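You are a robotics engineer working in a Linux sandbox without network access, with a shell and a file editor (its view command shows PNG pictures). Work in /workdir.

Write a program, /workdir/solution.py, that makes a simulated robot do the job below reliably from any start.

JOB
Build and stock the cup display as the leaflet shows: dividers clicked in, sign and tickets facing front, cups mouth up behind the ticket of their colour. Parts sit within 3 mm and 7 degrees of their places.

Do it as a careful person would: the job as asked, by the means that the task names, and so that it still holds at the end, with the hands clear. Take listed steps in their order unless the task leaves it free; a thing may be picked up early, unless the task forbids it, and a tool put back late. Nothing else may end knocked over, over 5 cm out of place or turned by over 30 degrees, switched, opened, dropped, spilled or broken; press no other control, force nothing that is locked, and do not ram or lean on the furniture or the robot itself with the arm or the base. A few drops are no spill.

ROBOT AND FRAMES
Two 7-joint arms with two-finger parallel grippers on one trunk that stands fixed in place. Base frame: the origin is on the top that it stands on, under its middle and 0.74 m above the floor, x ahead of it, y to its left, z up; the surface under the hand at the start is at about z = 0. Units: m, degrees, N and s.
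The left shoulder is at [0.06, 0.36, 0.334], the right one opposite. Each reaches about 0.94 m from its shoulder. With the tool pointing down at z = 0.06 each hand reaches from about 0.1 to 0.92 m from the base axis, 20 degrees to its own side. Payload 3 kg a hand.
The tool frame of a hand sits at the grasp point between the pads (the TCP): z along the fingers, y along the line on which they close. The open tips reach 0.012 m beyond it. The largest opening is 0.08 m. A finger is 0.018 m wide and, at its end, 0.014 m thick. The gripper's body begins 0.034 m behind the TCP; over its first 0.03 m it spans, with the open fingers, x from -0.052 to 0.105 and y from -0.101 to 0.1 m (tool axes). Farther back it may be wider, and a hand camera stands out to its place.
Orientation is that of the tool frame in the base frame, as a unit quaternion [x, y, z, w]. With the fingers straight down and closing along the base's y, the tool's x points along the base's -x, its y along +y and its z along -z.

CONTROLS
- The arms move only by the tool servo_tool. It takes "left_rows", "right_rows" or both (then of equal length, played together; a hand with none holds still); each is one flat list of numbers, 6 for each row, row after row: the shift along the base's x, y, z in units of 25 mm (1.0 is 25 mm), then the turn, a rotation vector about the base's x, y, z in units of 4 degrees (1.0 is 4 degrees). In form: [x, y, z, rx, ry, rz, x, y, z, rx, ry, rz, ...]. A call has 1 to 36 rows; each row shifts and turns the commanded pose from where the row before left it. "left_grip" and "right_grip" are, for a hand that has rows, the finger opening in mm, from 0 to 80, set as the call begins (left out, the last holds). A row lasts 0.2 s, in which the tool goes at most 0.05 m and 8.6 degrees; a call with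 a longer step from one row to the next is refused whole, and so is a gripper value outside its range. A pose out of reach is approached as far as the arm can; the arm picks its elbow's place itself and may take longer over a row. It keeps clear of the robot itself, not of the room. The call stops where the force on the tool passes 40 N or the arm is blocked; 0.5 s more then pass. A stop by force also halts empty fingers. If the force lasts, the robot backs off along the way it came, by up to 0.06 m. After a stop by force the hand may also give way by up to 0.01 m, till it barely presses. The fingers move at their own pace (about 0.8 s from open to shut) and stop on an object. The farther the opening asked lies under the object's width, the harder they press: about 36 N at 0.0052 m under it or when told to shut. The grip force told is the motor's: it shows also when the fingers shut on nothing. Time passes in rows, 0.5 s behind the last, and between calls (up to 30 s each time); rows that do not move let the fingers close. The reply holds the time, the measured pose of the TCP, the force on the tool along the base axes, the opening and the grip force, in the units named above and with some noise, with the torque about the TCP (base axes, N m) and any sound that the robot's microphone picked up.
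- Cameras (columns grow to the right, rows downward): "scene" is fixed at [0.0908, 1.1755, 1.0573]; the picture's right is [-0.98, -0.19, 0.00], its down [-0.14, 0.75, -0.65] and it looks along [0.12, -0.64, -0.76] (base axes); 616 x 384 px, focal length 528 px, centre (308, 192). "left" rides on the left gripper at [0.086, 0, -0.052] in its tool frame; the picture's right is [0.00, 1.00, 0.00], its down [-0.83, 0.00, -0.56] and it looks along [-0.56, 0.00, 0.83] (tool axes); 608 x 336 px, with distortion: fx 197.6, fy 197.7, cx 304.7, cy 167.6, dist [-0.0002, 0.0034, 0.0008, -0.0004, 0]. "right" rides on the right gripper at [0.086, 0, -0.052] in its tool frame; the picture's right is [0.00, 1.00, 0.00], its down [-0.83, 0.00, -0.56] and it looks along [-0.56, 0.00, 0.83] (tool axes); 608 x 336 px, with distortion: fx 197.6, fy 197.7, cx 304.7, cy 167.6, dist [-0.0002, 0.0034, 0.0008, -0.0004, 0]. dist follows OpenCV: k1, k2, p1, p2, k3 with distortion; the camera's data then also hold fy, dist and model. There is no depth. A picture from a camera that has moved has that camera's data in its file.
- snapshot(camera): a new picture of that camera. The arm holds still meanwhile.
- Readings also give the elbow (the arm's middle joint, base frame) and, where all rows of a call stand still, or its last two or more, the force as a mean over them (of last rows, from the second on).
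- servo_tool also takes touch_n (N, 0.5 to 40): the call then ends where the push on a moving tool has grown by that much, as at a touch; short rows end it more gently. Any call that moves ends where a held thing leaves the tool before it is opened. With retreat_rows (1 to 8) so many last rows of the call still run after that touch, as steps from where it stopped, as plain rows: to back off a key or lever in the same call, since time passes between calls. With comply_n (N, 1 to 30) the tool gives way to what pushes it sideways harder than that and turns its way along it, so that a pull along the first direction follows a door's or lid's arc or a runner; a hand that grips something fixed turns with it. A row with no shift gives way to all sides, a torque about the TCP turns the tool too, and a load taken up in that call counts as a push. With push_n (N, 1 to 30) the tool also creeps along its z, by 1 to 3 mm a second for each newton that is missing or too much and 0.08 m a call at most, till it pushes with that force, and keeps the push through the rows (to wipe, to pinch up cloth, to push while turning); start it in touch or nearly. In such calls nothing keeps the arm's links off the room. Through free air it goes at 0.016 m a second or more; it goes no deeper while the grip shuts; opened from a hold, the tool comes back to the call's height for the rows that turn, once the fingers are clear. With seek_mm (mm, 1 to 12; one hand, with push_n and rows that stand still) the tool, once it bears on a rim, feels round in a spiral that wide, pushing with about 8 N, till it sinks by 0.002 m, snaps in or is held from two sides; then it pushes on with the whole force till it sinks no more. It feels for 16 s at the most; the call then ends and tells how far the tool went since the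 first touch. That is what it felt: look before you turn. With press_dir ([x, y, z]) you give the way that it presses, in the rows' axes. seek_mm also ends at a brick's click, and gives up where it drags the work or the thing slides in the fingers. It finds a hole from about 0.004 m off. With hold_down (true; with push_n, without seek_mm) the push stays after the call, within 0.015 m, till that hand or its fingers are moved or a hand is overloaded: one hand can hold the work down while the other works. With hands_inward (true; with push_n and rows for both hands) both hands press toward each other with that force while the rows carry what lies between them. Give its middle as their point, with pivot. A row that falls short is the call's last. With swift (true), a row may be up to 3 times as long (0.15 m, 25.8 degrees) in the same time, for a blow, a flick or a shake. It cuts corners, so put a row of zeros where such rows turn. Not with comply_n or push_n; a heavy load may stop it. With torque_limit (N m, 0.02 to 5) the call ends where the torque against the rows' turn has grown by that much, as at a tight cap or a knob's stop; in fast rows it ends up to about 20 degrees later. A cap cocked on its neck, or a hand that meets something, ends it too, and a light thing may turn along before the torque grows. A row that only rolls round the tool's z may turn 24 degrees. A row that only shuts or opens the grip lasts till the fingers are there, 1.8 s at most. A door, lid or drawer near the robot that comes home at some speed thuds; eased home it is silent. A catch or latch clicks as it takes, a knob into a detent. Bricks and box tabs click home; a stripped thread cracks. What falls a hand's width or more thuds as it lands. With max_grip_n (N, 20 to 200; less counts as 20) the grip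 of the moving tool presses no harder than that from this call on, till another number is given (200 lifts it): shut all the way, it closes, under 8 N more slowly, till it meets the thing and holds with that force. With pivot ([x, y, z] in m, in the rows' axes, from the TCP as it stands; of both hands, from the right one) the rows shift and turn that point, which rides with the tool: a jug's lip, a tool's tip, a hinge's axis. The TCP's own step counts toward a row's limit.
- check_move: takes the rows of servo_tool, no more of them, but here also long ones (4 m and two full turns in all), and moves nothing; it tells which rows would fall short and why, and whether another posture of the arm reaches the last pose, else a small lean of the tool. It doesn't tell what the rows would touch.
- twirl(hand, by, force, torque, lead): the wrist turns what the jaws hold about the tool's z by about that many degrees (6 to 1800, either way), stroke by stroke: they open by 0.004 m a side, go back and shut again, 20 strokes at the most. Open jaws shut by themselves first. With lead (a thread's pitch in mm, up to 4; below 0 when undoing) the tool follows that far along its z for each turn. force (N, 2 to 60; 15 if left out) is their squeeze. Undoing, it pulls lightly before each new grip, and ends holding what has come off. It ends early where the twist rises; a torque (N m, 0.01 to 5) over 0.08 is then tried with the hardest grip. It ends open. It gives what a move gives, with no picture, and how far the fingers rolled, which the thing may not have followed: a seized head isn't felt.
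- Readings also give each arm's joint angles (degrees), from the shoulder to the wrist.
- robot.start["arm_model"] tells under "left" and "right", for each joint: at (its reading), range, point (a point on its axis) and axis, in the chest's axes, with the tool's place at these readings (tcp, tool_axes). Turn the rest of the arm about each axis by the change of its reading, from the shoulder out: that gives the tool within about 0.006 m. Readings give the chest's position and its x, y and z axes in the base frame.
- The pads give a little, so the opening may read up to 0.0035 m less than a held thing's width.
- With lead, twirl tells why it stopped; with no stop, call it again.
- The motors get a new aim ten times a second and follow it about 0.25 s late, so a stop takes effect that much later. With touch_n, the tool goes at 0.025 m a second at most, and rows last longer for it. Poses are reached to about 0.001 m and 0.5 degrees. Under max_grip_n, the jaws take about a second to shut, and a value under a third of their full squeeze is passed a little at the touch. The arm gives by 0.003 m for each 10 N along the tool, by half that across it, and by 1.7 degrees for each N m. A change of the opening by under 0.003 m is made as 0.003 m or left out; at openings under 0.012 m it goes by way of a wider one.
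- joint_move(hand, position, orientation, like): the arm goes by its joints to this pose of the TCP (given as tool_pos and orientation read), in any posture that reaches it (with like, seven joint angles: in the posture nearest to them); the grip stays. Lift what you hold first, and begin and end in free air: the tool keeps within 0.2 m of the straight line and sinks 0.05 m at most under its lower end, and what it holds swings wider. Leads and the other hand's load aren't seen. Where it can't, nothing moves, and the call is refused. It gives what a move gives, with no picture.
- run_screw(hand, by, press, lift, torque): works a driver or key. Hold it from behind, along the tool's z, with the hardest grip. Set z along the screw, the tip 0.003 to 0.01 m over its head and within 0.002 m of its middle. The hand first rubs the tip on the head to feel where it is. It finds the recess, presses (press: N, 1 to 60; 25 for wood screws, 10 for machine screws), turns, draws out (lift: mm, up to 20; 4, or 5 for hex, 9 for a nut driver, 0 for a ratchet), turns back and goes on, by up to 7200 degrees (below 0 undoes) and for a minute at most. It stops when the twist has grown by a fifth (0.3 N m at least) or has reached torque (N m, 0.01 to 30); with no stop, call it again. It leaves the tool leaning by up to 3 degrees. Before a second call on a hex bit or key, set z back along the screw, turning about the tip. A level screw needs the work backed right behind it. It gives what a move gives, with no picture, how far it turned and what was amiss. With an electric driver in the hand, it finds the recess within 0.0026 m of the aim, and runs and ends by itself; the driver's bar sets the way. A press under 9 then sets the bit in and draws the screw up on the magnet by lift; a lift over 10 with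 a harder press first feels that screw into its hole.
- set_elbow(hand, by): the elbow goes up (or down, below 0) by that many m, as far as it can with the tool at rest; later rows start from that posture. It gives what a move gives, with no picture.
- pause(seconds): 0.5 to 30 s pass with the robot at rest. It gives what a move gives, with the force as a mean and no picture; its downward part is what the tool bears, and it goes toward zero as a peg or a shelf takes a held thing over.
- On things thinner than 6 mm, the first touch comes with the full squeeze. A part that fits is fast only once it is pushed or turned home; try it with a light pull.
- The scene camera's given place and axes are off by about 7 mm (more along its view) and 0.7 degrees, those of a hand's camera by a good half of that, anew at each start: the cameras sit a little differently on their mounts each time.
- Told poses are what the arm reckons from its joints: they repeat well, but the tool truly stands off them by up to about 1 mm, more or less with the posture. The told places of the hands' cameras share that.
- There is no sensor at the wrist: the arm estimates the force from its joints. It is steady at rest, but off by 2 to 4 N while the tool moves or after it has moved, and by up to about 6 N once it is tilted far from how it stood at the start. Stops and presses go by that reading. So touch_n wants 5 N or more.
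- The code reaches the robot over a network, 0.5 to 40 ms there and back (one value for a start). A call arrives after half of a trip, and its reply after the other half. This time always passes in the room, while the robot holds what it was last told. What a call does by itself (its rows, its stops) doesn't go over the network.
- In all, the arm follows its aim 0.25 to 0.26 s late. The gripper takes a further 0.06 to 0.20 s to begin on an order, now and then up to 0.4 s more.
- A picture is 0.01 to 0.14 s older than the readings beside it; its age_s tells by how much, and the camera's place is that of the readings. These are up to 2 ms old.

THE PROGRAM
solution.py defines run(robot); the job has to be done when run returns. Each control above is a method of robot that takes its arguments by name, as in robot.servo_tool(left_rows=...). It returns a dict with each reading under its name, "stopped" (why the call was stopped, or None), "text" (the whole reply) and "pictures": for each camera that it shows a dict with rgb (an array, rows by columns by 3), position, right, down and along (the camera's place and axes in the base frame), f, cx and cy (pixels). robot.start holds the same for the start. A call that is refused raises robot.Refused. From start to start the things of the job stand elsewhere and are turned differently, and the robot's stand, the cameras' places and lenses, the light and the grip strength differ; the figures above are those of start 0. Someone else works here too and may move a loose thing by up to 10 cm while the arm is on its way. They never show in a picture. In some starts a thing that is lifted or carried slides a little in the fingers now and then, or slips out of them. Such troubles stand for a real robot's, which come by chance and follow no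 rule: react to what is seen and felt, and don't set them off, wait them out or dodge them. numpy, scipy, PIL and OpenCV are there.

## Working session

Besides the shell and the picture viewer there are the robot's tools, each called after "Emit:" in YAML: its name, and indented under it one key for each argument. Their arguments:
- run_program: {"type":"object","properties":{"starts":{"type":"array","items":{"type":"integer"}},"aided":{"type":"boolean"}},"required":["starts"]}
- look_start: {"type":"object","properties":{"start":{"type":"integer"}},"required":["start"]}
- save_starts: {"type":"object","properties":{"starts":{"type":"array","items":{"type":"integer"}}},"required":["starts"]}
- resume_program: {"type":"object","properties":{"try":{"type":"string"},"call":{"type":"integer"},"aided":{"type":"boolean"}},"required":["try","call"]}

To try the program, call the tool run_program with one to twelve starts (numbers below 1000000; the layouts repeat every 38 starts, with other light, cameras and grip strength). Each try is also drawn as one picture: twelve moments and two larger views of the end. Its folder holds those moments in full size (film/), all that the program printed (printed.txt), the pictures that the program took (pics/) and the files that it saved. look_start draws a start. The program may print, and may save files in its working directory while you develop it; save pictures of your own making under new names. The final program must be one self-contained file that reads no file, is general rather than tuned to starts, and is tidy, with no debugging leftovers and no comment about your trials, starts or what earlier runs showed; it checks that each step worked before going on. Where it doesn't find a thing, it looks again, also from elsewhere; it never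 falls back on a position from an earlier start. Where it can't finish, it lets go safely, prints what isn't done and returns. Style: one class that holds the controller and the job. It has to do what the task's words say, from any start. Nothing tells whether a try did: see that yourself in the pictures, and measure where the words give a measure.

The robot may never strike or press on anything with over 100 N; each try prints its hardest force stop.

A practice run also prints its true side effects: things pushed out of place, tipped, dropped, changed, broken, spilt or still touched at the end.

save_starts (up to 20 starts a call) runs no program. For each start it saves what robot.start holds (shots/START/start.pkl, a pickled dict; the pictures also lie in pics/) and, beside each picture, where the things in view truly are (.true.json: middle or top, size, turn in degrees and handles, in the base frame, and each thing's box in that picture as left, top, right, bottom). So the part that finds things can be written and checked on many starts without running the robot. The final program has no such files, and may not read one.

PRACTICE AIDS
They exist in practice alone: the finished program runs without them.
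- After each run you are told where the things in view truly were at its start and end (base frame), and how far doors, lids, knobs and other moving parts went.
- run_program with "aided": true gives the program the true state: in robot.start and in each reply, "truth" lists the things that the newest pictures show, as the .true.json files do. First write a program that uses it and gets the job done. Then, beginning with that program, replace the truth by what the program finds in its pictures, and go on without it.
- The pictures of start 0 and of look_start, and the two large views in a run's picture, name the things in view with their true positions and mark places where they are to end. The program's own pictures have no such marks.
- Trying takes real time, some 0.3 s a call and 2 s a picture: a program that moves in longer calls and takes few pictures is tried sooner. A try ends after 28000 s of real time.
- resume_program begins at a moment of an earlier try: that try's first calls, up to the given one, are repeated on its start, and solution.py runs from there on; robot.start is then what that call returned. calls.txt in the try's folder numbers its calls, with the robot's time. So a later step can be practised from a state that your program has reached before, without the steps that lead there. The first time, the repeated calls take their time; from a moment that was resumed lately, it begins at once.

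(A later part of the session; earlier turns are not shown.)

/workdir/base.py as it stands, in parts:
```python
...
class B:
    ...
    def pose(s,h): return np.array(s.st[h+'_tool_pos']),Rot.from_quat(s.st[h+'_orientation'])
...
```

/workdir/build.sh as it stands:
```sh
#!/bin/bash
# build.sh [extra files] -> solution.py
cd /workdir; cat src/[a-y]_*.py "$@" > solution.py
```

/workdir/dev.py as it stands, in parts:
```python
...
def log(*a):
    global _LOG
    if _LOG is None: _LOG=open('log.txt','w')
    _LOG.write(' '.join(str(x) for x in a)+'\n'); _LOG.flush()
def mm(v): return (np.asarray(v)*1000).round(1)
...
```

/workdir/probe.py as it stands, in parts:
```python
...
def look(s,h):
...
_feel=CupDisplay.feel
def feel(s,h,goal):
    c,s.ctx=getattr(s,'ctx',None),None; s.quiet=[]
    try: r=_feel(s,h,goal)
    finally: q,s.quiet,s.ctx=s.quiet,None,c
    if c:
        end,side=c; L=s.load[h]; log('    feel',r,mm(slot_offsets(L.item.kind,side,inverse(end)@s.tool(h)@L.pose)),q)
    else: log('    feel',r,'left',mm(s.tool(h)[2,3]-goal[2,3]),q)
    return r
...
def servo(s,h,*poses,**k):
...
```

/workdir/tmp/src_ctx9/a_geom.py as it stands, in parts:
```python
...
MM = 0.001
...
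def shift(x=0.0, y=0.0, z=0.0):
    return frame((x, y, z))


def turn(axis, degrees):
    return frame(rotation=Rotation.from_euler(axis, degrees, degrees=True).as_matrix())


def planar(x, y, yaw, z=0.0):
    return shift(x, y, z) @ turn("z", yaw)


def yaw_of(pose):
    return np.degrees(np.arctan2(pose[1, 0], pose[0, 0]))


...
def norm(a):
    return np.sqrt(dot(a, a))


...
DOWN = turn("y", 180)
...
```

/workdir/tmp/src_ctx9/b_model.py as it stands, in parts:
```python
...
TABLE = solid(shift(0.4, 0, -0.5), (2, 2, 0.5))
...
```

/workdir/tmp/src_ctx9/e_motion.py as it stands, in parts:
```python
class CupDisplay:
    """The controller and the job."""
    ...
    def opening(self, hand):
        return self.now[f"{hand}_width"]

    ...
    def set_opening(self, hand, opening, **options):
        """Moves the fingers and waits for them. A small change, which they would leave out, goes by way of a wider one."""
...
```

View /workdir/runs/045_start22/film.png

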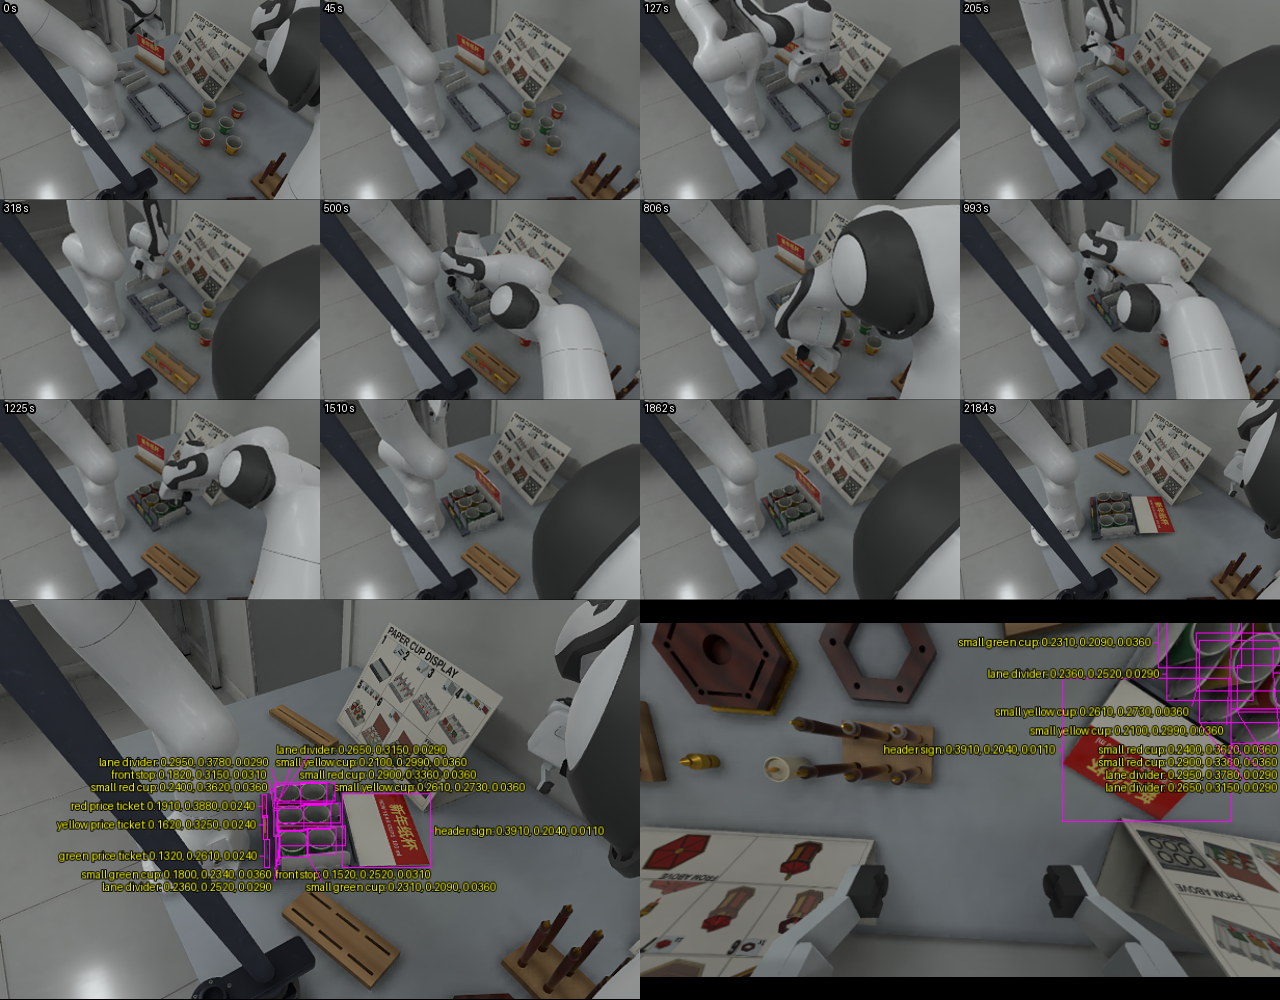

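```bash
cd /workdir && grep -E "SURVEY|SAY|SLIP|BAD|CRASH|REVIEW|truth|^end|missing" runs/045_start22/log.txt | cut -c1-170 | head -60; tail -60 runs/045_start22/log.txt | cut -c1-230
```

```text
SURVEY tray [301.6 329.6] -0.05 missing [] maxerr 2.1 unmatched 1 fixtures 171 lying 0 96s 189r
   SLIP ticket above [203.5 336.   98. ]
SAY Setback: a ticket slipped out of the right hand.
    truth ticket yellow [204. 340.  31.] (-90.0, 19) off 80.6 now 3.8
    missing []
SAY Setback: the ticket did not meet the end of its slot.
    missing []
   SLIP ticket above [203.6 393.2  96.6]
SAY Setback: a ticket slipped out of the right hand.
    truth ticket red [204. 396.  30.] (-89.0, 16) off 66.6 now 2.7
    missing []
  placed ticket [1.4,-4.6,0.0] y-3 t0 fit [0. 0. 0.] share 0.92 True BAD
REVIEW [] open 1 seen 14
REVIEW [] open 0 seen 15
   SLIP sign entry [382.7 320.3 154.4]
SAY Setback: a sign slipped out of the left hand.
    truth sign None [383. 325.  87.] (-90.0, 3) off 1000 now 1000
    truth stop None [191. 266.  31.] (-96.0, 0) off 35.1 now 35.1
    truth ticket red [184. 407.  24.] (-96.0, 0) off 21.0 now 21.0
    truth cup red [243. 401.  36.] (138.0, 0) off 23.5 now 23.5
    truth cup red [301. 395.  36.] (-81.0, 0) off 34.8 now 34.8
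    truth stop None [197. 335.  31.] (-96.0, 0) off 29.1 now 29.1
    truth ticket yellow [177. 337.  24.] (-96.0, 0) off 27.6 now 27.6
    truth cup yellow [238. 332.  36.] (-137.0, 0) off 28.9 now 28.9
    truth cup yellow [297. 324.  36.] (114.0, 0) off 30.8 now 30.8
    truth stop None [205. 405.  31.] (-96.0, 0) off 21.3 now 21.3
    truth ticket green [169. 268.  24.] (-96.0, 0) off 35.5 now 35.5
    truth cup green [231. 262.  36.] (-168.0, 0) off 35.5 now 35.5
    truth cup green [289. 258.  36.] (-124.0, 0) off 22.7 now 22.7
    truth sign None [338. 316.  86.] (-96.0, 13) off 1000 now 1000
    truth divider None [285. 432.  29.] (-96.0, 0) off 16.9 now 16.9
    truth divider None [270. 293.  29.] (-96.0, 0) off 31.6 now 31.6
    truth divider None [277. 362.  29.] (-96.0, 0) off 24.8 now 24.8
    truth stop None [190. 266.  31.] (-96.0, 0) off 36.1 now 36.1
    truth ticket red [182. 407.  24.] (-96.0, 0) off 22.9 now 22.9
    truth cup red [300. 394.  36.] (-81.0, 0) off 34.0 now 34.0
    truth ticket yellow [175. 337.  24.] (-96.0, 0) off 29.5 now 29.5
    truth cup yellow [237. 332.  36.] (-137.0, 0) off 29.9 now 29.9
    truth cup yellow [296. 324.  36.] (114.0, 0) off 29.8 now 29.8
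    truth stop None [204. 405.  31.] (-96.0, 0) off 22.3 now 22.3
    truth ticket green [168. 268.  24.] (-96.0, 0) off 36.5 now 36.5
    truth cup green [288. 258.  36.] (-124.0, 0) off 21.7 now 21.7
    truth sign None [332. 316.  86.] (-96.0, 16) off 1000 now 1000
    truth divider None [283. 432.  29.] (-96.0, 0) off 18.9 now 18.9
    truth divider None [269. 293.  29.] (-96.0, 0) off 32.6 now 32.6
    truth divider None [276. 362.  29.] (-96.0, 0) off 25.8 now 25.8
    truth sign None [330. 317.  83.] (-96.0, 19) off 1000 now 1000
    truth stop None [182. 261.  31.] (-95.0, 0) off 43.6 now 43.6
    truth ticket red [174. 403.  24.] (-95.0, 0) off 29.8 now 29.8
    truth cup red [235. 397.  36.] (138.0, 0) off 31.7 now 31.7
    truth cup red [292. 391.  36.] (-81.0, 0) off 27.0 now 27.0
    truth stop None [189. 331.  31.] (-95.0, 0) off 36.6 now 36.6
    truth ticket yellow [167. 333.  24.] (-95.0, 0) off 36.8 now 36.8
    truth cup yellow [230. 328.  36.] (-136.0, 0) off 37.0 now 37.0
    truth cup yellow [289. 321.  36.] (114.0, 0) off 24.0 now 24.0
    truth stop None [195. 401.  31.] (-95.0, 0) off 30.7 now 30.7
    truth ticket green [160. 263.  24.] (-95.0, 0) off 43.7 now 43.7
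    truth cup green [224. 258.  36.] (-167.0, 0) off 42.5 now 42.5
    truth cup green [282. 255.  36.] (-123.0, 0) off 16.4 now 16.4
    truth sign None [329. 314.  86.] (-96.0, 13) off 1000 now 1000
    truth divider None [258. 288.  29.] (-95.0, 0) off 44.1 now 44.1
    truth divider None [263. 358.  29.] (-95.0, 0) off 39.2 now 39.2
    truth stop None [152. 252.  31.] (-115.0, 0) off 73.9 now 73.9
    truth ticket red [191. 388.  24.] (-115.0, 0) off 17.2 now 17.2
    truth cup red [240. 362.  36.] (111.0, 0) off 41.4 now 1000
    truth cup red [290. 336.  36.] (-98.0, 0) off 22.5 now 1000
    truth stop None [182. 315.  31.] (-115.0, 0) off 46.0 now 46.0
    truth ticket yellow [162. 325.  24.] (-115.0, 0) off 41.9 now 41.9
    truth cup yellow [210. 299.  36.] (-162.0, 0) off 66.4 now 1000
    truth cup yellow [261. 273.  36.] (106.0, 0) off 13.9 now 1000
    truth stop None [211. 379.  31.] (-115.0, 0) off 25.3 now 25.3
    truth ticket green [132. 261.  24.] (-115.0, 0) off 71.5 now 71.5
    truth cup green [180. 234.  36.] (169.0, 0) off 91.8 now 1000
    truth cup green [231. 209.  36.] (-131.0, 0) off 63.6 now 1000
    truth sign None [391. 204.  11.] (-115.0, 97) off 1000 now 1000
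    truth divider None [295. 378.  29.] (-115.0, 0) off 15.0 now 15.0
    truth divider None [236. 252.  29.] (-115.0, 0) off 71.0 now 71.0
    truth divider None [265. 315.  29.] (-115.0, 0) off 41.9 now 41.9
    missing ['cup', 'sign']
SAY Setback: no way to bring a cup to its place.
  RECOVER 2034s Setback: no way to bring a cup to its place.  [('r', array([472.4, -93.5, 291.3]), np.float64(79.7))]
      far cup 3 [338. 328.] [([290, 336, 36], 0, 0.92)]
      close cup 3 [290. 336.] [([289, 336, 36], 0, 0.86)]
      far sign 3 [383. 246.] [([522, 288, 99], 0, 0.29)]
      close sign 2 [522. 288.] [([505, 301, 80], 5, 0.43)]
      close sign 3 [489. 213.] []
      close sign 3 [409. 235.] [([438, 233, 80], 0, 0.39)]
    truth stop None [152. 252.  31.] (-115.0, 0) off 73.9 now 73.9
    truth ticket red [191. 388.  24.] (-115.0, 0) off 17.2 now 17.2
    truth cup red [240. 362.  36.] (111.0, 0) off 1000 now 56.4
    truth cup red [290. 336.  36.] (-98.0, 0) off 1000 now 0.4
    truth stop None [182. 315.  31.] (-115.0, 0) off 46.0 now 46.0
    truth ticket yellow [162. 325.  24.] (-115.0, 0) off 41.9 now 41.9
    truth cup yellow [210. 299.  36.] (-162.0, 0) off 1000 now 71.3
    truth cup yellow [261. 273.  36.] (106.0, 0) off 1000 now 68.9
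    truth stop None [211. 379.  31.] (-115.0, 0) off 25.3 now 25.3
    truth ticket green [132. 261.  24.] (-115.0, 0) off 71.5 now 71.5
    truth cup green [180. 234.  36.] (169.0, 0) off 1000 now 6.2
    truth cup green [231. 209.  36.] (-131.0, 0) off 1000 now 58.7
    truth sign None [391. 204.  11.] (-115.0, 97) off 1000 now 1000
    truth divider None [295. 378.  29.] (-115.0, 0) off 15.0 now 15.0
    truth divider None [236. 252.  29.] (-115.0, 0) off 71.0 now 71.0
    truth divider None [265. 315.  29.] (-115.0, 0) off 41.9 now 41.9
    missing ['cup', 'sign']
CRASH Traceback (most recent call last):
  File "solution.py", line 1941, in run
    s.run()
    ~~~~~^^
  File "solution.py", line 1763, in run
    self.do_step("cup")
    ~~~~~~~~~~~~^^^^^^^
  File "solution.py", line 1734, in do_step
    self.carry_out(self.plan_next(kind))
    ~~~~~~~~~~~~~~^^^^^^^^^^^^^^^^^^^^^^
  File "solution.py", line 1935, in carry_out
    if s.now['time_s']>LIMIT: raise SystemExit(LAST['keys'])
                              ^^^^^^^^^^^^^^^^^^^^^^^^^^^^^^
SystemExit: ['stopped', 'text', 'taken', 'truth', 'pictures']

end 2184.4 3144 placed 10
```

```bash
cd /workdir && grep -A12 CRASH runs/045_start3/log.txt | cut -c1-200;  grep -E "SURVEY|SAY|SLIP|BAD|CRASH|REVIEW|truth|^end|missing" runs/045_start9/log.txt | cut -c1-150 | uniq | head -40
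```

```text
CRASH 7, in _execute_nD
    return pocketfft_func(x, s=s, axes=axes, norm=norm,
                          overwrite_x=overwrite_x, workers=workers, plan=plan)
    shape, axes = _init_nd_shape_and_axes(tmp, s, axes)
                  ~~~~~~~~~~~~~~~~~~~~~~~^^^^^^^^^^^^^^
    raise ValueError("axes exceeds dimensionality of input")
ValueError: axes exceeds dimensionality of input

end 484.1 723 placed 3
SURVEY tray [302.2 130.1] 0.04 missing [] maxerr 1.0 unmatched 1 fixtures 95 lying 0 88s 183r
   SLIP divider entry [308.6  95.3  92.4]
SAY Setback: a divider slipped out of the right hand.
    truth divider None [303.  95.  35.] (-90.0, 5) off 70.1 now 0.5
    missing []
   SLIP stop above [225.9  53.7 104.8]
SAY Setback: a stop slipped out of the left hand.
    truth stop None [226.  63.  38.] (-90.0, 72) off 67.4 now 67.4
    missing ['stop']
SAY Setback: no way to bring a stop to its place.
    truth stop None [226.  63.  38.] (-90.0, 72) off 67.4 now 67.4
    missing ['stop']
SAY Setback: no way to bring a stop to its place.
    truth stop None [226.  63.  38.] (-90.0, 72) off 67.4 now 67.4
    missing ['stop']
SAY Setback: no way to bring a stop to its place.
    truth stop None [226.  63.  38.] (-90.0, 72) off 67.4 now 67.4
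    missing ['stop']
SAY Setback: no way to bring a stop to its place.
    truth stop None [226.  63.  38.] (-90.0, 72) off 67.4 now 67.4
    missing []
SAY Setback: the stop did not meet the end of its slot.
SAY Setback: the left hand missed a ticket.
    truth stop None [226.  62.  38.] (-90.0, 72) off 68.4 now 68.4
    truth ticket green [452.  37.   3.] (0.0, 90) off 330.9 now 329.9
    missing ['stop', 'ticket']
   SLIP ticket above [204.2 194.1  96.7]
SAY Setback: a ticket slipped out of the right hand.
    truth ticket red [204. 230.  44.] (-90.0, 90) off 423.6 now 423.2
    truth stop None [226.  62.  38.] (-90.0, 72) off 68.4 now 68.4
    truth ticket green [452.  37.   3.] (0.0, 90) off 337.4 now 336.9
    missing ['stop', 'ticket']
SAY Setback: no way to bring a ticket to its place.
    truth ticket red [204. 230.  44.] (-90.0, 90) off 101.9 now 101.9
    truth stop None [226.  62.  38.] (-90.0, 72) off 68.4 now 68.4
    truth ticket green [452.  37.   3.] (0.0, 90) off 265.6 now 265.6
    missing ['stop', 'ticket']
SAY Setback: no way to bring a ticket to its place.
    truth ticket red [204. 230.  44.] (-90.0, 90) off 101.9 now 101.9
    truth stop None [226.  62.  38.] (-90.0, 72) off 68.4 now 68.4
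```

```bash
cd /workdir && sed -n 1,90p runs/045_start14/log.txt | cut -c1-210
```

```text
SURVEY tray [302. 130.] 0.01 missing [] maxerr 1.0 unmatched 1 fixtures 103 lying 0 88s 184r
[88s 186r] divider  [348.4 460.4] l w4 lean12 at[25,0,14] op20 to [302.  25.] side1 c1.6
  seen divider ? share 0.70
    feel True [4.8 0.6 0.8] [(0.2, 4)]
    feel False [-3.5 -0.1  4.6] []
    along False [0.9 0.1 4.7]
    feel True [ 1.2 -0.4 10.5] [(0.2, 6)]
    feel True left 5.6 [(0.1, 6)]
    press 65.7 [-1  6 21] ['heard: snap']
  placed divider ? fit [0. 0. 0.] share 0.70 True 
[167s 276r] divider  [277.8 311. ] r w4 lean0 at[25,0,14] op20 to [302.  95.] side1 c0.9
  seen divider [-0.5,-0.1,0.0] y0 t0 share 0.63
   SLIP divider above [308.7  94.8 117.2]
SAY Setback: a divider slipped out of the right hand.
  RECOVER 190s Setback: a divider slipped out of the right hand.  [('r', array([335. ,  94.9, 128.2]), np.float64(14.0))]
      far divider 3 [335.  95.] [([303, 25, 29], 0, 0.68)]
      close divider 3 [302.  97.] [([304, 95, 29], 0, 0.61)]
    truth divider None [303.  95.  30.] (-90.0, 0) off 70.0 now 1.8
    missing []
[232s 360r] divider  [304.5  95.1] r w4 lean0 at[25,0,14] op20 to [302.  95.] side1 c0.9
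  seen divider [3.0,-0.0,1.0] y-0 t0 share 0.61
    feel False [4.7 0.3 2.1] []
    feel False [-2.3  0.2  4.8] []
    along False [-1.6  0.5  4.8]
    along False [-1.6  0.5  4.8]
    along False [-1.6  0.4  4.7]
    feel True [-1.7 -0.1 12.8] [(1.8, 0), (0.1, 5)]
    feel True left 5.8 [(0.1, 3)]
    press 64.4 [-4 -7 18] ['heard: snap']
  placed divider [1.0,-0.0,0.0] y-0 t0 fit [0. 0. 0.] share 0.61 True 
[290s 445r] divider  [310.8 417.8] l w4 lean24 at[25,0,14] op20 to [302. 165.] side1 c1.9
  seen divider [0.2,0.7,0.0] y1 t0 share 0.70
  ! l [334.2 419.2 106.9] e [0. 0. 0.] [0. 0. 0.] F [1 0 0] w 0.0 stopped in row 2 (left hand): the held thing left the tool; the commanded pose is now the measured one 
SAY Setback: a divider slipped out of the left hand.
  RECOVER 310s Setback: a divider slipped out of the left hand. stopped in row 2 (left hand): the held thing left the tool; the commanded pose is now the  [('l', array([334.2, 419.2, 106.9]), np.float64(0.0))]
    truth divider None [334. 422.  23.] (-84.0, 0) off 48.2 now 0.7
    missing []
[321s 483r] divider  [333.3 422.1] l w4 lean24 at[25,0,14] op20 to [302. 165.] side1 c1.8
  seen divider [0.7,-0.2,0.0] y1 t0 share 0.66
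   SLIP divider carry [312.8 422.5 110.8]
SAY Setback: a divider slipped out of the left hand.
  RECOVER 344s Setback: a divider slipped out of the left hand.  [('l', array([332.1, 438.6, 124.7]), np.float64(14.0))]
    truth divider None [317. 347.   4.] (92.0, 96) off 35.2 now 0.3
    truth divider None [274. 405.  12.] (111.0, 98) off 52.5 now 8.1
    missing []
[357s 532r] divider  [316.9 346.7] r w46 lean96 at[0,8,0] op60 -> w4 lean24 at[-40,0,21] op20 to [302. 165.] side-1 c1.1
  seen divider [-0.7,0.0,0.0] y0 t96 share 0.73
    feel True left 3.9 [(0.1, 4)]
    feel True [4.4 0.1 1.4] [(0.1, 12)]
    feel False [-3.2 -0.   4.5] []
    along False [-1.6 -0.3  4.3]
    along False [-1.6 -0.1  4.1]
    along False [-1.5 -0.1  4. ]
    feel True [-1.4  0.2 11.2] [(2.2, -1), (1.1, 9), (0.1, 13)]
    feel True left 5.4 [(0.3, 9)]
    press 66.7 [-1  0  6] ['heard: snap']
  placed divider [0.0,-0.0,0.0] y-0 t0 fit [0. 0. 0.] share 0.73 True 
[458s 686r] divider  [272.8 404.6] r w46 lean96 at[-15,-8,0] op60 -> w4 lean36 at[40,0,14] op20 to [302. 235.] side1 c2.3
SAY Setback: a divider does not show where it was.
  RECOVER 471s Setback: a divider does not show where it was.  [('r', array([265.2, 391.7,  82.7]), np.float64(60.1))]
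    truth divider None [264. 439.   4.] (131.0, 96) off 35.5 now 0.5
    missing []
[492s 727r] divider  [263.8 439.4] l w46 lean96 at[0,-8,0] op60 -> w4 lean24 at[40,0,14] op20 to [302. 235.] side1 c2.2
  seen divider [0.1,0.0,-0.3] y0 t96 share 0.88
    feel True left 4.1 [(0.0, 4)]
SAY Setback: a divider slipped out of the left hand.
  RECOVER 518s Setback: a divider slipped out of the left hand. stopped (left hand): the held thing left the tool; the commanded pose is now the measured  [('l', array([316.4, 501.6, 146.2]), np.float64(0.8))]
    truth divider None [297. 482.   4.] (88.0, 96) off 318.0 now 0.5
    missing []
[534s 776r] divider  [296.6 481.6] l w46 lean96 at[0,8,0] op60 -> w4 lean24 at[40,0,14] op20 to [302. 235.] side1 c1.8
  seen divider [0.1,0.0,0.1] y0 t96 share 0.84
    feel True left 4.0 [(0.0, 13)]
SAY Setback: a divider slipped out of the left hand.
  RECOVER 558s Setback: a divider slipped out of the left hand. stopped (left hand): the held thing left the tool; the commanded pose is now the measured  [('l', array([391.7, 503.1, 114.4]), np.float64(2.3))]
    truth divider None [377. 492.   4.] (77.0, 96) off 336.4 now 0.8
    missing []
[573s 828r] divider  [376.3 491.8] l w46 lean96 at[0,8,0] op60 -> w4 lean24 at[40,0,14] op20 to [302. 235.] side1 c1.6
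  seen divider [0.9,-0.0,-0.0] y0 t96 share 0.82
    feel True left 3.8 [(0.0, 8)]
  ! l [376.4 491.8  32.6] e [0. 0. 0.] [0. 0. 0.] F [0 1 0] w 21.1 stopped in row 5 (left hand): the held thing left the tool; the commanded pose is now the measured one 
SAY Setback: a divider slipped out of the left hand.
  RECOVER 596s Setback: a divider slipped out of the left hand.  [('l', array([376.4, 491.8,  82.7]), np.float64(0.0))]
    truth divider None [376. 491.   4.] (77.0, 96) off 335.2 now 0.9
    missing []
[617s 878r] divider  [375.6 490.2] l w46 lean96 at[15,8,0] op60 -> w4 lean12 at[-40,0,14] op20 to [302. 235.] side-1 c2.0
  seen divider [-0.2,-0.0,-0.3] y-0 t96 share 0.84
    feel True left 3.9 [(0.0, 5)]
    feel False [5.2 0.5 1.4] []
    feel False [-2.9  0.4  5. ] []
    along False [1.1 0.2 4.1]
```

```bash
cd /workdir && for d in runs/0{2[5-9],3,4}*; do f=$d/log.txt; [ -f $f ] || continue; n=$(grep -c '^\[' $f); s=$(grep -c 'SAY.*slipped' $f); F=$(grep -c ' SLIP ' $f); sl=$(grep -c SLID $f); h=$(grep -c -- '-> w' $f); echo -n "$(basename $d | sed s/_start/:/) n$n s$s/$F sl$sl h$h | "; done; echo; grep -B6 -h 'SAY.*slipped' runs/0{2[5-9],3[0-46-9],4[0-4]}*/log.txt | grep -E '^\[|left the tool' | cut -c1-150 | head -40
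```

```text
025:1 n0 s0/0 sl0 h0 | 026:6 n15 s0/0 sl1 h1 | 027:6 n0 s0/0 sl0 h0 | 028:0 n0 s0/0 sl0 h0 | 029:1 n0 s0/0 sl0 h0 | 029:11 n0 s0/0 sl0 h0 | 029:2 n0 s0/0 sl0 h0 | 029:3 n0 s0/0 sl0 h0 | 029:7 n0 s0/0 sl0 h0 | 029:8 n0 s0/0 sl0 h0 | 030:0 n0 s0/0 sl0 h0 | 030:12 n2 s0/0 sl1 h0 | 030:14 n18 s0/0 sl0 h0 | 030:17 n18 s0/0 sl0 h0 | 030:3 n1 s0/0 sl0 h0 | 030:9 n0 s0/0 sl0 h0 | 031:0 n0 s0/0 sl0 h0 | 031:1 n0 s0/0 sl0 h0 | 031:11 n0 s0/0 sl0 h0 | 031:12 n0 s0/0 sl0 h0 | 031:2 n0 s0/0 sl0 h0 | 031:3 n0 s0/0 sl0 h0 | 031:4 n0 s0/0 sl0 h0 | 031:5 n0 s0/0 sl0 h0 | 031:6 n0 s0/0 sl0 h0 | 031:7 n0 s0/0 sl0 h0 | 031:8 n0 s0/0 sl0 h0 | 031:9 n0 s0/0 sl0 h0 | 032:9 n0 s0/0 sl0 h0 | 033:9 n2 s0/0 sl0 h0 | 034:0 n18 s0/0 sl1 h0 | 034:1 n14 s0/0 sl1 h0 | 034:11 n17 s0/0 sl1 h0 | 034:12 n19 s0/0 sl2 h5 | 034:14 n19 s0/0 sl1 h0 | 034:19 n17 s0/0 sl0 h4 | 034:3 n19 s0/0 sl1 h1 | 034:4 n17 s0/0 sl0 h0 | 034:6 n17 s0/0 sl1 h1 | 034:8 n60 s0/0 sl0 h0 | 035:1 n16 s0/0 sl0 h1 | 035:12 n7 s0/0 sl0 h5 | 035:19 n16 s0/0 sl0 h2 | 035:25 n17 s0/0 sl0 h1 | 035:27 n0 s0/0 sl0 h0 | 035:32 n15 s0/0 sl0 h1 | 035:33 n15 s0/0 sl0 h1 | 035:6 n16 s0/0 sl0 h1 | 036:40 n18 s0/0 sl0 h0 | 036:43 n20 s0/0 sl1 h0 | 036:45 n17 s0/0 sl0 h0 | 036:47 n18 s0/0 sl0 h0 | 036:48 n21 s0/0 sl0 h0 | 036:51 n18 s0/0 sl0 h0 | 036:53 n18 s0/0 sl0 h0 | 036:54 n18 s0/0 sl1 h0 | 036:55 n20 s0/0 sl0 h0 | 036:57 n27 s0/0 sl0 h6 | 036:58 n20 s0/0 sl0 h0 | 036:63 n0 s0/0 sl0 h0 | 037:57 n0 s0/0 sl0 h0 | 038:57 n1 s0/0 sl0 h0 | 039:57 n1 s0/0 sl0 h0 | 040:40 n10 s0/0 sl0 h0 | 040:47 n10 s0/0 sl0 h0 | 040:48 n9 s0/0 sl0 h0 | 040:55 n10 s0/0 sl0 h0 | 040:57 n10 s0/0 sl0 h0 | 040:58 n9 s0/0 sl0 h0 | 040:63 n13 s0/0 sl0 h0 | 040:64 n10 s0/0 sl0 h0 | 042:41 n4 s0/0 sl0 h1 | 042:50 n10 s0/0 sl0 h8 | 042:65 n6 s0/0 sl0 h0 | 043:50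 n0 s0/0 sl0 h0 | 044:50 n1 s0/0 sl0 h1 | 045:14 n18 s8/4 sl0 h6 | 045:22 n23 s3/3 sl0 h0 | 045:3 n5 s1/1 sl0 h2 | 045:9 n12 s3/3 sl2 h0 | 
```

```bash
cd /workdir && grep -c -E 'left the tool|slipped' runs/0[0-4]*/log.txt runs/0[0-4]*/printed.txt 2>/dev/null | grep -v ':0' | tr '\n' ' '; echo; grep -h -B3 -E 'left the tool|slipped' runs/0{2,3[0-46-9],4[0-4]}*/log.txt | grep -E '^\[|left the tool|slipped' | cut -c1-190 | head -40; cat runs/041*/printed.txt | cut -c1-120
```

```text
runs/028_start0/log.txt:2 runs/034_start0/log.txt:2 runs/034_start12/log.txt:2 runs/035_start12/log.txt:1 runs/035_start6/log.txt:1 runs/036_start43/log.txt:2 runs/045_start14/log.txt:18 runs/045_start22/log.txt:6 runs/045_start3/log.txt:2 runs/045_start9/log.txt:6 runs/034_start0/printed.txt:1 runs/034_start12/printed.txt:1 
  ! l [445.1 186.8  60.3] e [0. 0. 0.] [0. 0. 0.] F [-1 -2  2] w 52.3 stopped in row 1 (left hand): the held thing left the tool; the commanded pose is now the measured one 
  ! l [445.1 187.   60. ] e [0. 0. 0.] [0. 0. 0.] F [-1  1  3] w 49.7 stopped in row 1 (left hand): the held thing left the tool; the commanded pose is now the measured one 
[932s 1275r] cup red [535.   75.8] l w3 lean8 at[7,-26,29] op15 to [337.4 399.9] side0 c1.5
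  ! l [540.8  49.8 138.5] e [0. 0. 0.] [0. 0. 0.] F [-2 -2  1] w 0.0 stopped in row 3 (left hand): the held thing left the tool; the commanded pose is now the measured one 
  RECOVER 954s RuntimeError: a cup slipped out of the left hand stopped in row 3 (left hand): the held thing left the tool; the commanded pose is now the  [('l', array([540.8,  49.8, 138.5])
[352s 502r] divider  [213.  375.7] r w46 lean96 at[-45,-9,-1] op60 -> w4 lean0 at[25,0,14] op20 to [302.4 134.6] side1 c1.0
  ! r [256.1 367.2  83.5] e [0. 0. 0.] [0. 0. 0.] F [-1  0  0] w 0.0 stopped in row 2 (right hand): the held thing left the tool; the commanded pose is now the measured one 
  RECOVER 372s RuntimeError: a divider slipped out of the right hand stopped in row 2 (right hand): the held thing left the tool; the commanded pose is now the [('r', array([256.1, 367.2,  8
[466s 675r] ticket green [147.2 -87.5] l w52 lean0 at[0,0,17] op54 to [204.1  60.1] side-1 c2.5
  ! l [204.4  49.6  76.8] e [0. 0. 0.] [0. 0. 0.] F [-2 -1  0] w 35.3 stopped in row 2 (left hand): the held thing left the tool; the commanded pose is now the measured one 
  RECOVER 494s Setback: the ticket met something above its slot. stopped in row 2 (left hand): the held thing left the tool; the commanded pose is now the  [('l', array([204.4,  49.6,  76.8]
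Setback: a cup does not show where it was.
The display is built and stocked.
The display is built and stocked.
The display is built and stocked.
Setback: the left hand missed the divider in the other hand.
Setback: the left hand missed the divider in the other hand.
Setback: the left hand missed the divider in the other hand.
Setback: the left hand missed the divider in the other hand.
Setback: the left hand missed the divider in the other hand.
Setback: the right hand missed a divider.
The display is built and stocked.
Setback: a divider did not click in.
Setback: the divider met something above its slot.
Setback: the divider met something above its slot.
Setback: the divider met something above its slot.
Setback: the divider met something above its slot.
Setback: the divider met something above its slot.
Not done: divider, divider, divider, divider.
Setback: the right hand missed a divider.
The display is built and stocked.
```

```bash
cd /workdir && grep -h -- '-> w' runs/0{26,3,4}*/log.txt | grep -o '[lr] w46 lean[0-9]* at\[[-0-9,]*\]' | sed 's/at\[[-0-9]*,/at[/' | sort | uniq -c; awk '$0~/ 5(0[0-9]|1[0-9])\.[0-9]/' runs/045_start14/calls.txt | cut -c1-170 | head -30; head -3 runs/045_start14/calls.txt | cut -c1-200
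```

```text
      3 l w46 lean96 at[-8,0]
      3 l w46 lean96 at[-9,-1]
      3 l w46 lean96 at[8,0]
      8 r w46 lean96 at[-10,-1]
      5 r w46 lean96 at[-8,0]
     24 r w46 lean96 at[-9,-1]
      1 r w46 lean96 at[8,0]
      1 r w46 lean96 at[9,-1]
357 500.1 s joint_move
358 501.4 s joint_move
359 502.1 s servo_tool
360 502.1 s snapshot
361 504.0 s servo_tool
362 506.9 s servo_tool
363 508.1 s servo_tool
364 509.1 s servo_tool
365 509.8 s servo_tool
366 510.5 s servo_tool
367 511.9 s servo_tool
368 512.6 s servo_tool
369 514.1 s servo_tool
370 515.0 s servo_tool
371 516.6 s joint_move
372 517.7 s joint_move
373 518.6 s servo_tool
374 519.5 s servo_tool
1 2.3 s joint_move
2 4.5 s joint_move
3 6.0 s servo_tool
```

```bash
cd /workdir && cat > x5.py <<'EOF'
def run(robot):
    s=CupDisplay(robot); h='left'; s.fixtures=[TABLE]
    def lying():
        s.look(h); return min((t for t in s.truth if t.kind=='divider'),key=lambda t:norm(t.pose[:3,3]-s.tool(h)[:3,3]))
    try:
      for rise,force,lean in [(.5,200,0),(.5,20,0),(0,20,0),(0,200,0),(.5,200,0),(.5,20,0),(0,20,0),(-1,20,0),(1.2,20,0),(1.2,200,0)]:
        t=lying(); log('at',mm(t.pose[:3,3]),t.raw)
        if t.raw[1]<90: break
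        yaw=yaw_of(t.pose); now=yaw_of(s.tool(h)@DOWN); yaw=now+(yaw-now+90)%180-90
        tool=planar(*t.pose[:2,3],yaw,.0125)@DOWN
        s.set_opening(h,.06); s.servo(h,shift(z=.07)@tool,shift(z=.03)@tool); s.servo(h,tool,touch_n=8,pace=.003)
        if s.feel(h,shift(z=-.004)@s.aim[h]): s.servo(h,shift(z=rise*MM)@s.aim[h],rest=1)
        z=s.tool(h)[2,3]; s.set_opening(h,0,max_grip_n=force); w0=s.opening(h)
        s.rise(h,.07); w1=s.opening(h); u=lying(); up=s.aim[h]
        for k in range(2): s.servo(h,shift(.04,0,.03)@up@turn('x',30),shift(-.04,0,.03)@up@turn('y',-30),up,pace=.05)
        w2=s.opening(h); v=lying()
        log('rise',rise,'F',force,'z',mm(z),'w',mm([w0,w1,w2]),s.now[h+'_grasp_force'],u.raw,mm(u.pose[2,3]),v.raw,mm(v.pose[2,3]))
        s.servo(h,shift(z=.002)@tool,touch_n=8); s.set_opening(h,.06); s.rise(h,.07)
    except BaseException: log('CRASH',_tb.format_exc()[-700:])
EOF
./build.sh dev.py probe.py x5.py
```

```text
(no output)
```

Emit:
resume_program:
  try: "045_start14"
  call: 360
  aided: true

```text
start 14: the program ran to its end; ended at 747 s after 233 calls; force stops 2, the hardest at 43 N; side effects: none; picture: runs/046_start14/film.png
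truly, at the start (base frame, m): front stop middle [0.192, -0.055, 0.03], turned -97.0 degrees; red price ticket middle [0.136, -0.117, 0.023], turned -97.0 degrees; small red cup middle [0.35, -0.14, 0.03], turned -90.0 degrees; small red cup middle [0.452, -0.254, 0.03], turned -106.0 degrees; front stop middle [0.184, -0.123, 0.03], turned -97.0 degrees; yellow price ticket middle [0.128, -0.184, 0.023], turned -97.0 degrees; small yellow cup middle [0.335, -0.25, 0.03], turned -92.0 degrees; small yellow cup middle [0.475, -0.035, 0.03], turned 148.0 degrees; front stop middle [0.176, -0.19, 0.03], turned -97.0 degrees; green price ticket middle [0.145, -0.049, 0.023], turned -97.0 degrees; small green cup middle [0.35, -0.052, 0.03], turned -40.0 degrees; small green cup middle [0.45, -0.157, 0.03], turned -68.0 degrees; header sign middle [0.512, 0.379, 0.08], turned -80.0 degrees; lane divider middle [0.277, 0.311, 0.023], turned -106.0 degrees; lane divider middle [0.317, 0.377, 0.023], turned -89.0 degrees; lane divider middle [0.31, 0.418, 0.023], turned -85.0 degrees
truly, at the end (base frame, m): front stop middle [0.192, -0.055, 0.03], turned -97.0 degrees; red price ticket middle [0.136, -0.117, 0.023], turned -97.0 degrees; small red cup middle [0.35, -0.14, 0.03], turned -90.0 degrees; small red cup middle [0.452, -0.254, 0.03], turned -106.0 degrees; front stop middle [0.184, -0.123, 0.03], turned -97.0 degrees; yellow price ticket middle [0.128, -0.184, 0.023], turned -97.0 degrees; small yellow cup middle [0.335, -0.25, 0.03], turned -92.0 degrees; small yellow cup middle [0.475, -0.035, 0.03], turned 148.0 degrees; front stop middle [0.176, -0.19, 0.03], turned -97.0 degrees; green price ticket middle [0.145, -0.049, 0.023], turned -97.0 degrees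; small green cup middle [0.35, -0.052, 0.03], turned -40.0 degrees; small green cup middle [0.45, -0.157, 0.03], turned -68.0 degrees; header sign middle [0.512, 0.379, 0.08], turned -80.0 degrees; lane divider middle [0.303, 0.095, 0.029], turned -90.0 degrees; lane divider middle [0.302, 0.165, 0.029], turned -90.0 degrees; lane divider middle [0.292, 0.422, 0.004], turned 134.0 degrees
```

```bash
cd /workdir && cut -c1-200 runs/046_start14/log.txt
```

```text
at [264. 439.   4.] (131.0, 96)
    feel True left 4.0 [(0.0, 6)]
  ! l [293.5 439.5 103.7] e [0. 0. 0.] [0. 0. 0.] F [-1  0  0] w 44.9  ['left hand out of reach, approached as far as the arm can: row 4 (row 4: joint 5, 6 at its ']
  ! l [293.4 439.6 103.5] e [0. 0. 0.] [0. 0. 0.] F [-1  1  0] w 44.9  ['left hand out of reach, approached as far as the arm can: row 1 (row 1: joint 5, 6 at its ']
rise 0.5 F 200 z 12.5 w [44.9 44.9 44.9] 31.0 (131.0, 95) 75.0 (-51.0, 73) 96.0
  ! l [274.5 439.2  45.4] e [0. 0. 0.] [0. 0. 0.] F [0 1 0] w 9.7 stopped in row 3 (left hand): the held thing left the tool; the commanded pose is now the measured one 
at [274. 442.   4.] (134.0, 96)
    feel True left 3.9 [(0.0, 10)]
  ! l [296.6 442.1  99.6] e [0. 0. 0.] [0. 0. 0.] F [-1  2 -1] w 45.2  ['left hand out of reach, approached as far as the arm can: row 3 (row 3: joint 6 at its end']
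  ! l [297.9 442.2 101.5] e [0. 0. 0.] [0. 0. 0.] F [ 0  1 -1] w 45.2  ['left hand out of reach, approached as far as the arm can: row 1 (row 1: joint 6 at its end']
rise 0.5 F 20 z 12.4 w [45.2 45.2 45.2] 17.6 (134.0, 96) 75.0 (-45.0, 78) 94.0
at [274. 442.   4.] (134.0, 96)
    feel True left 4.0 [(0.0, 8)]
  ! l [274.1 442.3  32.5] e [0. 0. 0.] [0. 0. 0.] F [0 2 2] w 33.9 stopped in row 4 (left hand): the held thing left the tool; the commanded pose is now the measured one 
  ! l [296.4 442.1  99.4] e [0. 0. 0.] [0. 0. 0.] F [0 1 1] w 0.0  ['left hand out of reach, approached as far as the arm can: row 3 (row 3: joint 6 at its end']
  ! l [298.4 441.9 100.8] e [0. 0. 0.] [0. 0. 0.] F [-1  1  1] w 0.0  ['left hand out of reach, approached as far as the arm can: row 1 (row 1: joint 6 at its end']
rise 0 F 20 z 12.5 w [45.2  1.6  0. ] 24.3 (134.0, 96) 4.0 (134.0, 96) 4.0
  ! l [277.2 442.8  25.4] e [0. 0. 0.] [0. 0. 0.] F [-2  1  0] w 0.0 stopped in row 3 (left hand): the force on the tool changed by as much as was asked; the commanded pose now li 
at [292. 423.   4.] (134.0, 96)
    feel True left 3.9 [(0.0, 7)]
  ! l [313.5 422.4  98.5] e [0. 0. 0.] [0. 0. 0.] F [-2  2 -1] w 45.2  ['left hand out of reach, approached as far as the arm can: row 3 (row 3: joint 6 at its end']
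  ! l [315.2 422.6  99.1] e [0. 0. 0.] [0. 0. 0.] F [-1  2 -1] w 44.9  ['left hand out of reach, approached as far as the arm can: row 1 (row 1: joint 5, 6 at its ']
rise 0 F 200 z 12.4 w [45.2 45.2 44.9] 31.1 (134.0, 96) 74.0 (-47.0, 79) 92.0
at [292. 423.   4.] (134.0, 96)
    feel True left 4.0 [(0.0, 8)]
  ! l [313.6 422.8  99.3] e [0. 0. 0.] [0. 0. 0.] F [-1  1 -1] w 44.9  ['left hand out of reach, approached as far as the arm can: row 3 (row 3: joint 6 at its end']
  ! l [314.8 423.1 100. ] e [0. 0. 0.] [0. 0. 0.] F [ 0  0 -1] w 44.9  ['left hand out of reach, approached as far as the arm can: row 1 (row 1: joint 5, 6 at its ']
rise 0.5 F 200 z 12.5 w [45.2 45.2 44.9] 31.3 (134.0, 96) 75.0 (-47.0, 78) 92.0
at [293. 423.   4.] (134.0, 96)
    feel True left 3.8 [(0.0, 6)]
  ! l [293.4 423.3  12.5] e [0. 0. 0.] [0. 0. 0.] F [0 2 0] w 51.9 stopped in row 1 (left hand): the force on the tool passed its limit at 40 N (the readings are from after the  
  ! l [315.8 423.7  99.3] e [0. 0. 0.] [0. 0. 0.] F [-1  1 -1] w 51.9  ['left hand out of reach, approached as far as the arm can: row 3 (row 3: joint 6 at its end']
  ! l [315.8 423.7  99.1] e [0. 0. 0.] [0. 0. 0.] F [-1  1 -1] w 51.9  ['left hand out of reach, approached as far as the arm can: row 1 (row 1: joint 5, 6 at its ']
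rise 0.5 F 20 z 12.3 w [51.9 51.9 51.9] 0.0 (134.0, 96) 4.0 (134.0, 96) 4.0
at [293. 423.   4.] (134.0, 96)
    feel True left 3.8 [(0.0, 8)]
  ! l [315.1 422.7  98.4] e [0. 0. 0.] [0. 0. 0.] F [0 0 0] w 45.2  ['left hand out of reach, approached as far as the arm can: row 3 (row 3: joint 6 at its end']
  ! l [316.6 423.4  99.1] e [0. 0. 0.] [0. 0. 0.] F [0 0 0] w 45.2  ['left hand out of reach, approached as far as the arm can: row 1 (row 1: joint 5, 6 at its ']
rise 0 F 20 z 12.4 w [45.2 45.2 45.2] 18.5 (134.0, 96) 74.0 (-47.0, 79) 91.0
at [292. 423.   4.] (134.0, 96)
    feel True left 3.9 [(0.2, 9)]
  ! l [313.4 423.   98. ] e [0. 0. 0.] [0. 0. 0.] F [-1  1 -1] w 45.2  ['left hand out of reach, approached as far as the arm can: row 3 (row 3: joint 6 at its end']
  ! l [315.1 423.8  98.5] e [0. 0. 0.] [0. 0. 0.] F [-1  1 -1] w 45.2  ['left hand out of reach, approached as far as the arm can: row 1 (row 1: joint 5, 6 at its ']
rise -1 F 20 z 12.3 w [45.2 45.2 45.2] 18.1 (134.0, 96) 74.0 (-47.0, 78) 91.0
at [292. 422.   4.] (134.0, 96)
    feel True left 4.1 [(0.1, 6)]
  ! l [313.9 421.1 100. ] e [0. 0. 0.] [0. 0. 0.] F [0 0 1] w 45.2  ['left hand out of reach, approached as far as the arm can: row 3 (row 3: joint 6 at its end']
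  ! l [315.8 421.6 100.9] e [0. 0. 0.] [0. 0. 0.] F [ 0 -1  1] w 45.2  ['left hand out of reach, approached as far as the arm can: row 1 (row 1: joint 5, 6 at its ']
rise 1.2 F 20 z 13.3 w [45.2 45.2 45.2] 18.0 (134.0, 96) 75.0 (-47.0, 78) 92.0
at [292. 422.   4.] (134.0, 96)
    feel True left 3.9 [(0.1, 7)]
  ! l [313.7 422.5  99.9] e [0. 0. 0.] [0. 0. 0.] F [-1  1  0] w 44.9  ['left hand out of reach, approached as far as the arm can: row 3 (row 3: joint 6 at its end']
  ! l [314.4 422.6 100.7] e [0. 0. 0.] [0. 0. 0.] F [-1  1 -1] w 44.9  ['left hand out of reach, approached as far as the arm can: row 1 (row 1: joint 5, 6 at its ']
rise 1.2 F 200 z 13.5 w [44.9 44.9 44.9] 30.8 (134.0, 95) 75.0 (-47.0, 78) 92.0
```

```bash
cd /workdir && cat > x5.py <<'EOF'
def run(robot):
    s=CupDisplay(robot); h='left'; s.fixtures=[TABLE]
    def lying():
        s.look(h); return min((t for t in s.truth if t.kind=='divider'),key=lambda t:norm(t.pose[:3,3]-s.tool(h)[:3,3]))
    try:
      for n,(rise,force,lean) in enumerate([(1,200,0),(1,20,0),(.5,200,10)]*8):
        t=lying()
        if t.raw[1]<90: log('up'); break
        yaw=yaw_of(t.pose); now=yaw_of(s.tool(h)@DOWN); yaw=now+(yaw-now+90)%180-90
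        tips=.0125*np.cos(np.radians(lean))+.009*np.sin(np.radians(lean))
        tool=planar(*t.pose[:2,3],yaw,tips)@turn('y',lean)@DOWN
        s.set_opening(h,.06); s.servo(h,shift(z=.07)@tool,shift(z=.03)@tool); s.servo(h,tool,touch_n=8,pace=.003)
        s.quiet=[]
        if _feel(s,h,shift(z=-.004)@s.aim[h]): s.servo(h,shift(z=rise*MM)@s.aim[h],rest=1)
        z=s.tool(h)[2,3]; s.set_opening(h,0,max_grip_n=force); w0=s.opening(h); st=s.now['stopped']
        s.rise(h,.07); w1=s.opening(h); u=lying(); up=planar(.36,.56,n*23%90-45+round((yaw-0)/180)*180,.1)@turn('y',lean)@DOWN
        s.servo(h,up)
        for k in range(2): s.servo(h,shift(.04,0,.06)@up@turn('x',25),shift(-.0,0,.03)@up@turn('y',-25),up,pace=.05)
        w2=s.opening(h); v=lying()
        s.servo(h,shift(z=tips+.002-.1)@up,touch_n=8); w3=s.opening(h)
        log('rise',rise,'F',force,'lean',lean,'z',mm(z),'w',mm([w0,w1,w2,w3]),u.raw[1],mm(u.pose[2,3]),v.raw[1],mm(v.pose[2,3]),st or '')
        s.set_opening(h,.06); s.rise(h,.07)
    except BaseException: log('CRASH',_tb.format_exc()[-700:])
EOF
./build.sh dev.py probe.py x5.py
```

```text
(no output)
```

Emit:
resume_program:
  try: "045_start14"
  call: 360
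  aided: true

```text
start 14: the program ran to its end; ended at 1202 s after 581 calls; force stops 0; side effects: none; picture: runs/047_start14/film.png
truly, at the start (base frame, m): front stop middle [0.192, -0.055, 0.03], turned -97.0 degrees; red price ticket middle [0.136, -0.117, 0.023], turned -97.0 degrees; small red cup middle [0.35, -0.14, 0.03], turned -90.0 degrees; small red cup middle [0.452, -0.254, 0.03], turned -106.0 degrees; front stop middle [0.184, -0.123, 0.03], turned -97.0 degrees; yellow price ticket middle [0.128, -0.184, 0.023], turned -97.0 degrees; small yellow cup middle [0.335, -0.25, 0.03], turned -92.0 degrees; small yellow cup middle [0.475, -0.035, 0.03], turned 148.0 degrees; front stop middle [0.176, -0.19, 0.03], turned -97.0 degrees; green price ticket middle [0.145, -0.049, 0.023], turned -97.0 degrees; small green cup middle [0.35, -0.052, 0.03], turned -40.0 degrees; small green cup middle [0.45, -0.157, 0.03], turned -68.0 degrees; header sign middle [0.512, 0.379, 0.08], turned -80.0 degrees; lane divider middle [0.277, 0.311, 0.023], turned -106.0 degrees; lane divider middle [0.317, 0.377, 0.023], turned -89.0 degrees; lane divider middle [0.31, 0.418, 0.023], turned -85.0 degrees
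truly, at the end (base frame, m): front stop middle [0.192, -0.055, 0.03], turned -97.0 degrees; red price ticket middle [0.136, -0.117, 0.023], turned -97.0 degrees; small red cup middle [0.35, -0.14, 0.03], turned -90.0 degrees; small red cup middle [0.452, -0.254, 0.03], turned -106.0 degrees; front stop middle [0.184, -0.123, 0.03], turned -97.0 degrees; yellow price ticket middle [0.128, -0.184, 0.023], turned -97.0 degrees; small yellow cup middle [0.335, -0.25, 0.03], turned -92.0 degrees; small yellow cup middle [0.475, -0.035, 0.03], turned 148.0 degrees; front stop middle [0.176, -0.19, 0.03], turned -97.0 degrees; green price ticket middle [0.145, -0.049, 0.023], turned -97.0 degrees; small green cup middle [0.35, -0.052, 0.03], turned -40.0 degrees; small green cup middle [0.45, -0.157, 0.03], turned -68.0 degrees; header sign middle [0.512, 0.379, 0.08], turned -80.0 degrees; lane divider middle [0.303, 0.095, 0.029], turned -90.0 degrees; lane divider middle [0.302, 0.165, 0.029], turned -90.0 degrees; lane divider middle [0.359, 0.56, 0.004], turned 124.0 degrees
```

```bash
cd /workdir && cut -c1-150 runs/047_start14/log.txt
```

```text
rise 1 F 200 lean 0 z 13.3 w [44.9 44.9 44.9 44.9] 96 74.0 87 132.0 
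rise 1 F 20 lean 0 z 13.3 w [45.2 45.2 45.2 27.7] 96 75.0 81 139.0 
rise 0.5 F 200 lean 10 z 13.9 w [44.9 44.9 44.9 44.9] 96 75.0 83 134.0 
rise 1 F 200 lean 0 z 13.4 w [44.9 44.9 44.9 44.9] 96 74.0 84 118.0 
rise 1 F 20 lean 0 z 13.6 w [45.2 45.2 45.2 45.2] 96 74.0 87 132.0 
rise 0.5 F 200 lean 10 z 14.0 w [44.9 44.9 44.9 19.5] 96 75.0 85 129.0 
rise 1 F 200 lean 0 z 13.4 w [44.9 44.9 44.9 44.9] 96 74.0 73 148.0 
rise 1 F 20 lean 0 z 13.3 w [45.2 45.2 45.2 45.2] 96 74.0 85 115.0 
rise 0.5 F 200 lean 10 z 13.7 w [44.9 44.9 44.9 44.9] 96 75.0 90 125.0 
rise 1 F 200 lean 0 z 13.4 w [44.9 44.9 44.9 44.9] 96 74.0 78 139.0 
rise 1 F 20 lean 0 z 13.5 w [45.2 45.2 45.2 45.2] 96 74.0 73 147.0 
rise 0.5 F 200 lean 10 z 13.4 w [45.2 45.2 45.2 45.2] 95 75.0 73 147.0 
rise 1 F 200 lean 0 z 13.6 w [44.9 44.9 44.9 44.9] 96 74.0 86 132.0 
rise 1 F 20 lean 0 z 13.5 w [45.2 45.2 45.2 45.2] 96 74.0 80 139.0 
rise 0.5 F 200 lean 10 z 13.6 w [44.9 44.9 44.9 44.9] 96 75.0 82 136.0 
rise 1 F 200 lean 0 z 13.6 w [44.9  0.   0.   0. ] 96 4.0 96 4.0 
rise 1 F 20 lean 0 z 13.5 w [45.2 45.2 45.2 45.2] 96 75.0 85 132.0 
rise 0.5 F 200 lean 10 z 13.6 w [44.9 44.9 44.9 44.9] 96 74.0 85 131.0 
rise 1 F 200 lean 0 z 13.3 w [44.9  0.   0.   0. ] 96 4.0 96 4.0 
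rise 1 F 20 lean 0 z 13.3 w [45.2 45.2 45.2 45.2] 95 74.0 87 109.0 
rise 0.5 F 200 lean 10 z 13.8 w [44.9 44.9 44.9 44.9] 96 75.0 70 149.0 
rise 1 F 200 lean 0 z 13.6 w [44.9 44.9 44.9 44.9] 96 74.0 78 142.0 
rise 1 F 20 lean 0 z 13.3 w [45.2 45.2 45.2 45.2] 96 74.0 71 150.0 
rise 0.5 F 200 lean 10 z 13.7 w [44.9 44.9 44.9 44.9] 96 75.0 73 145.0 
```

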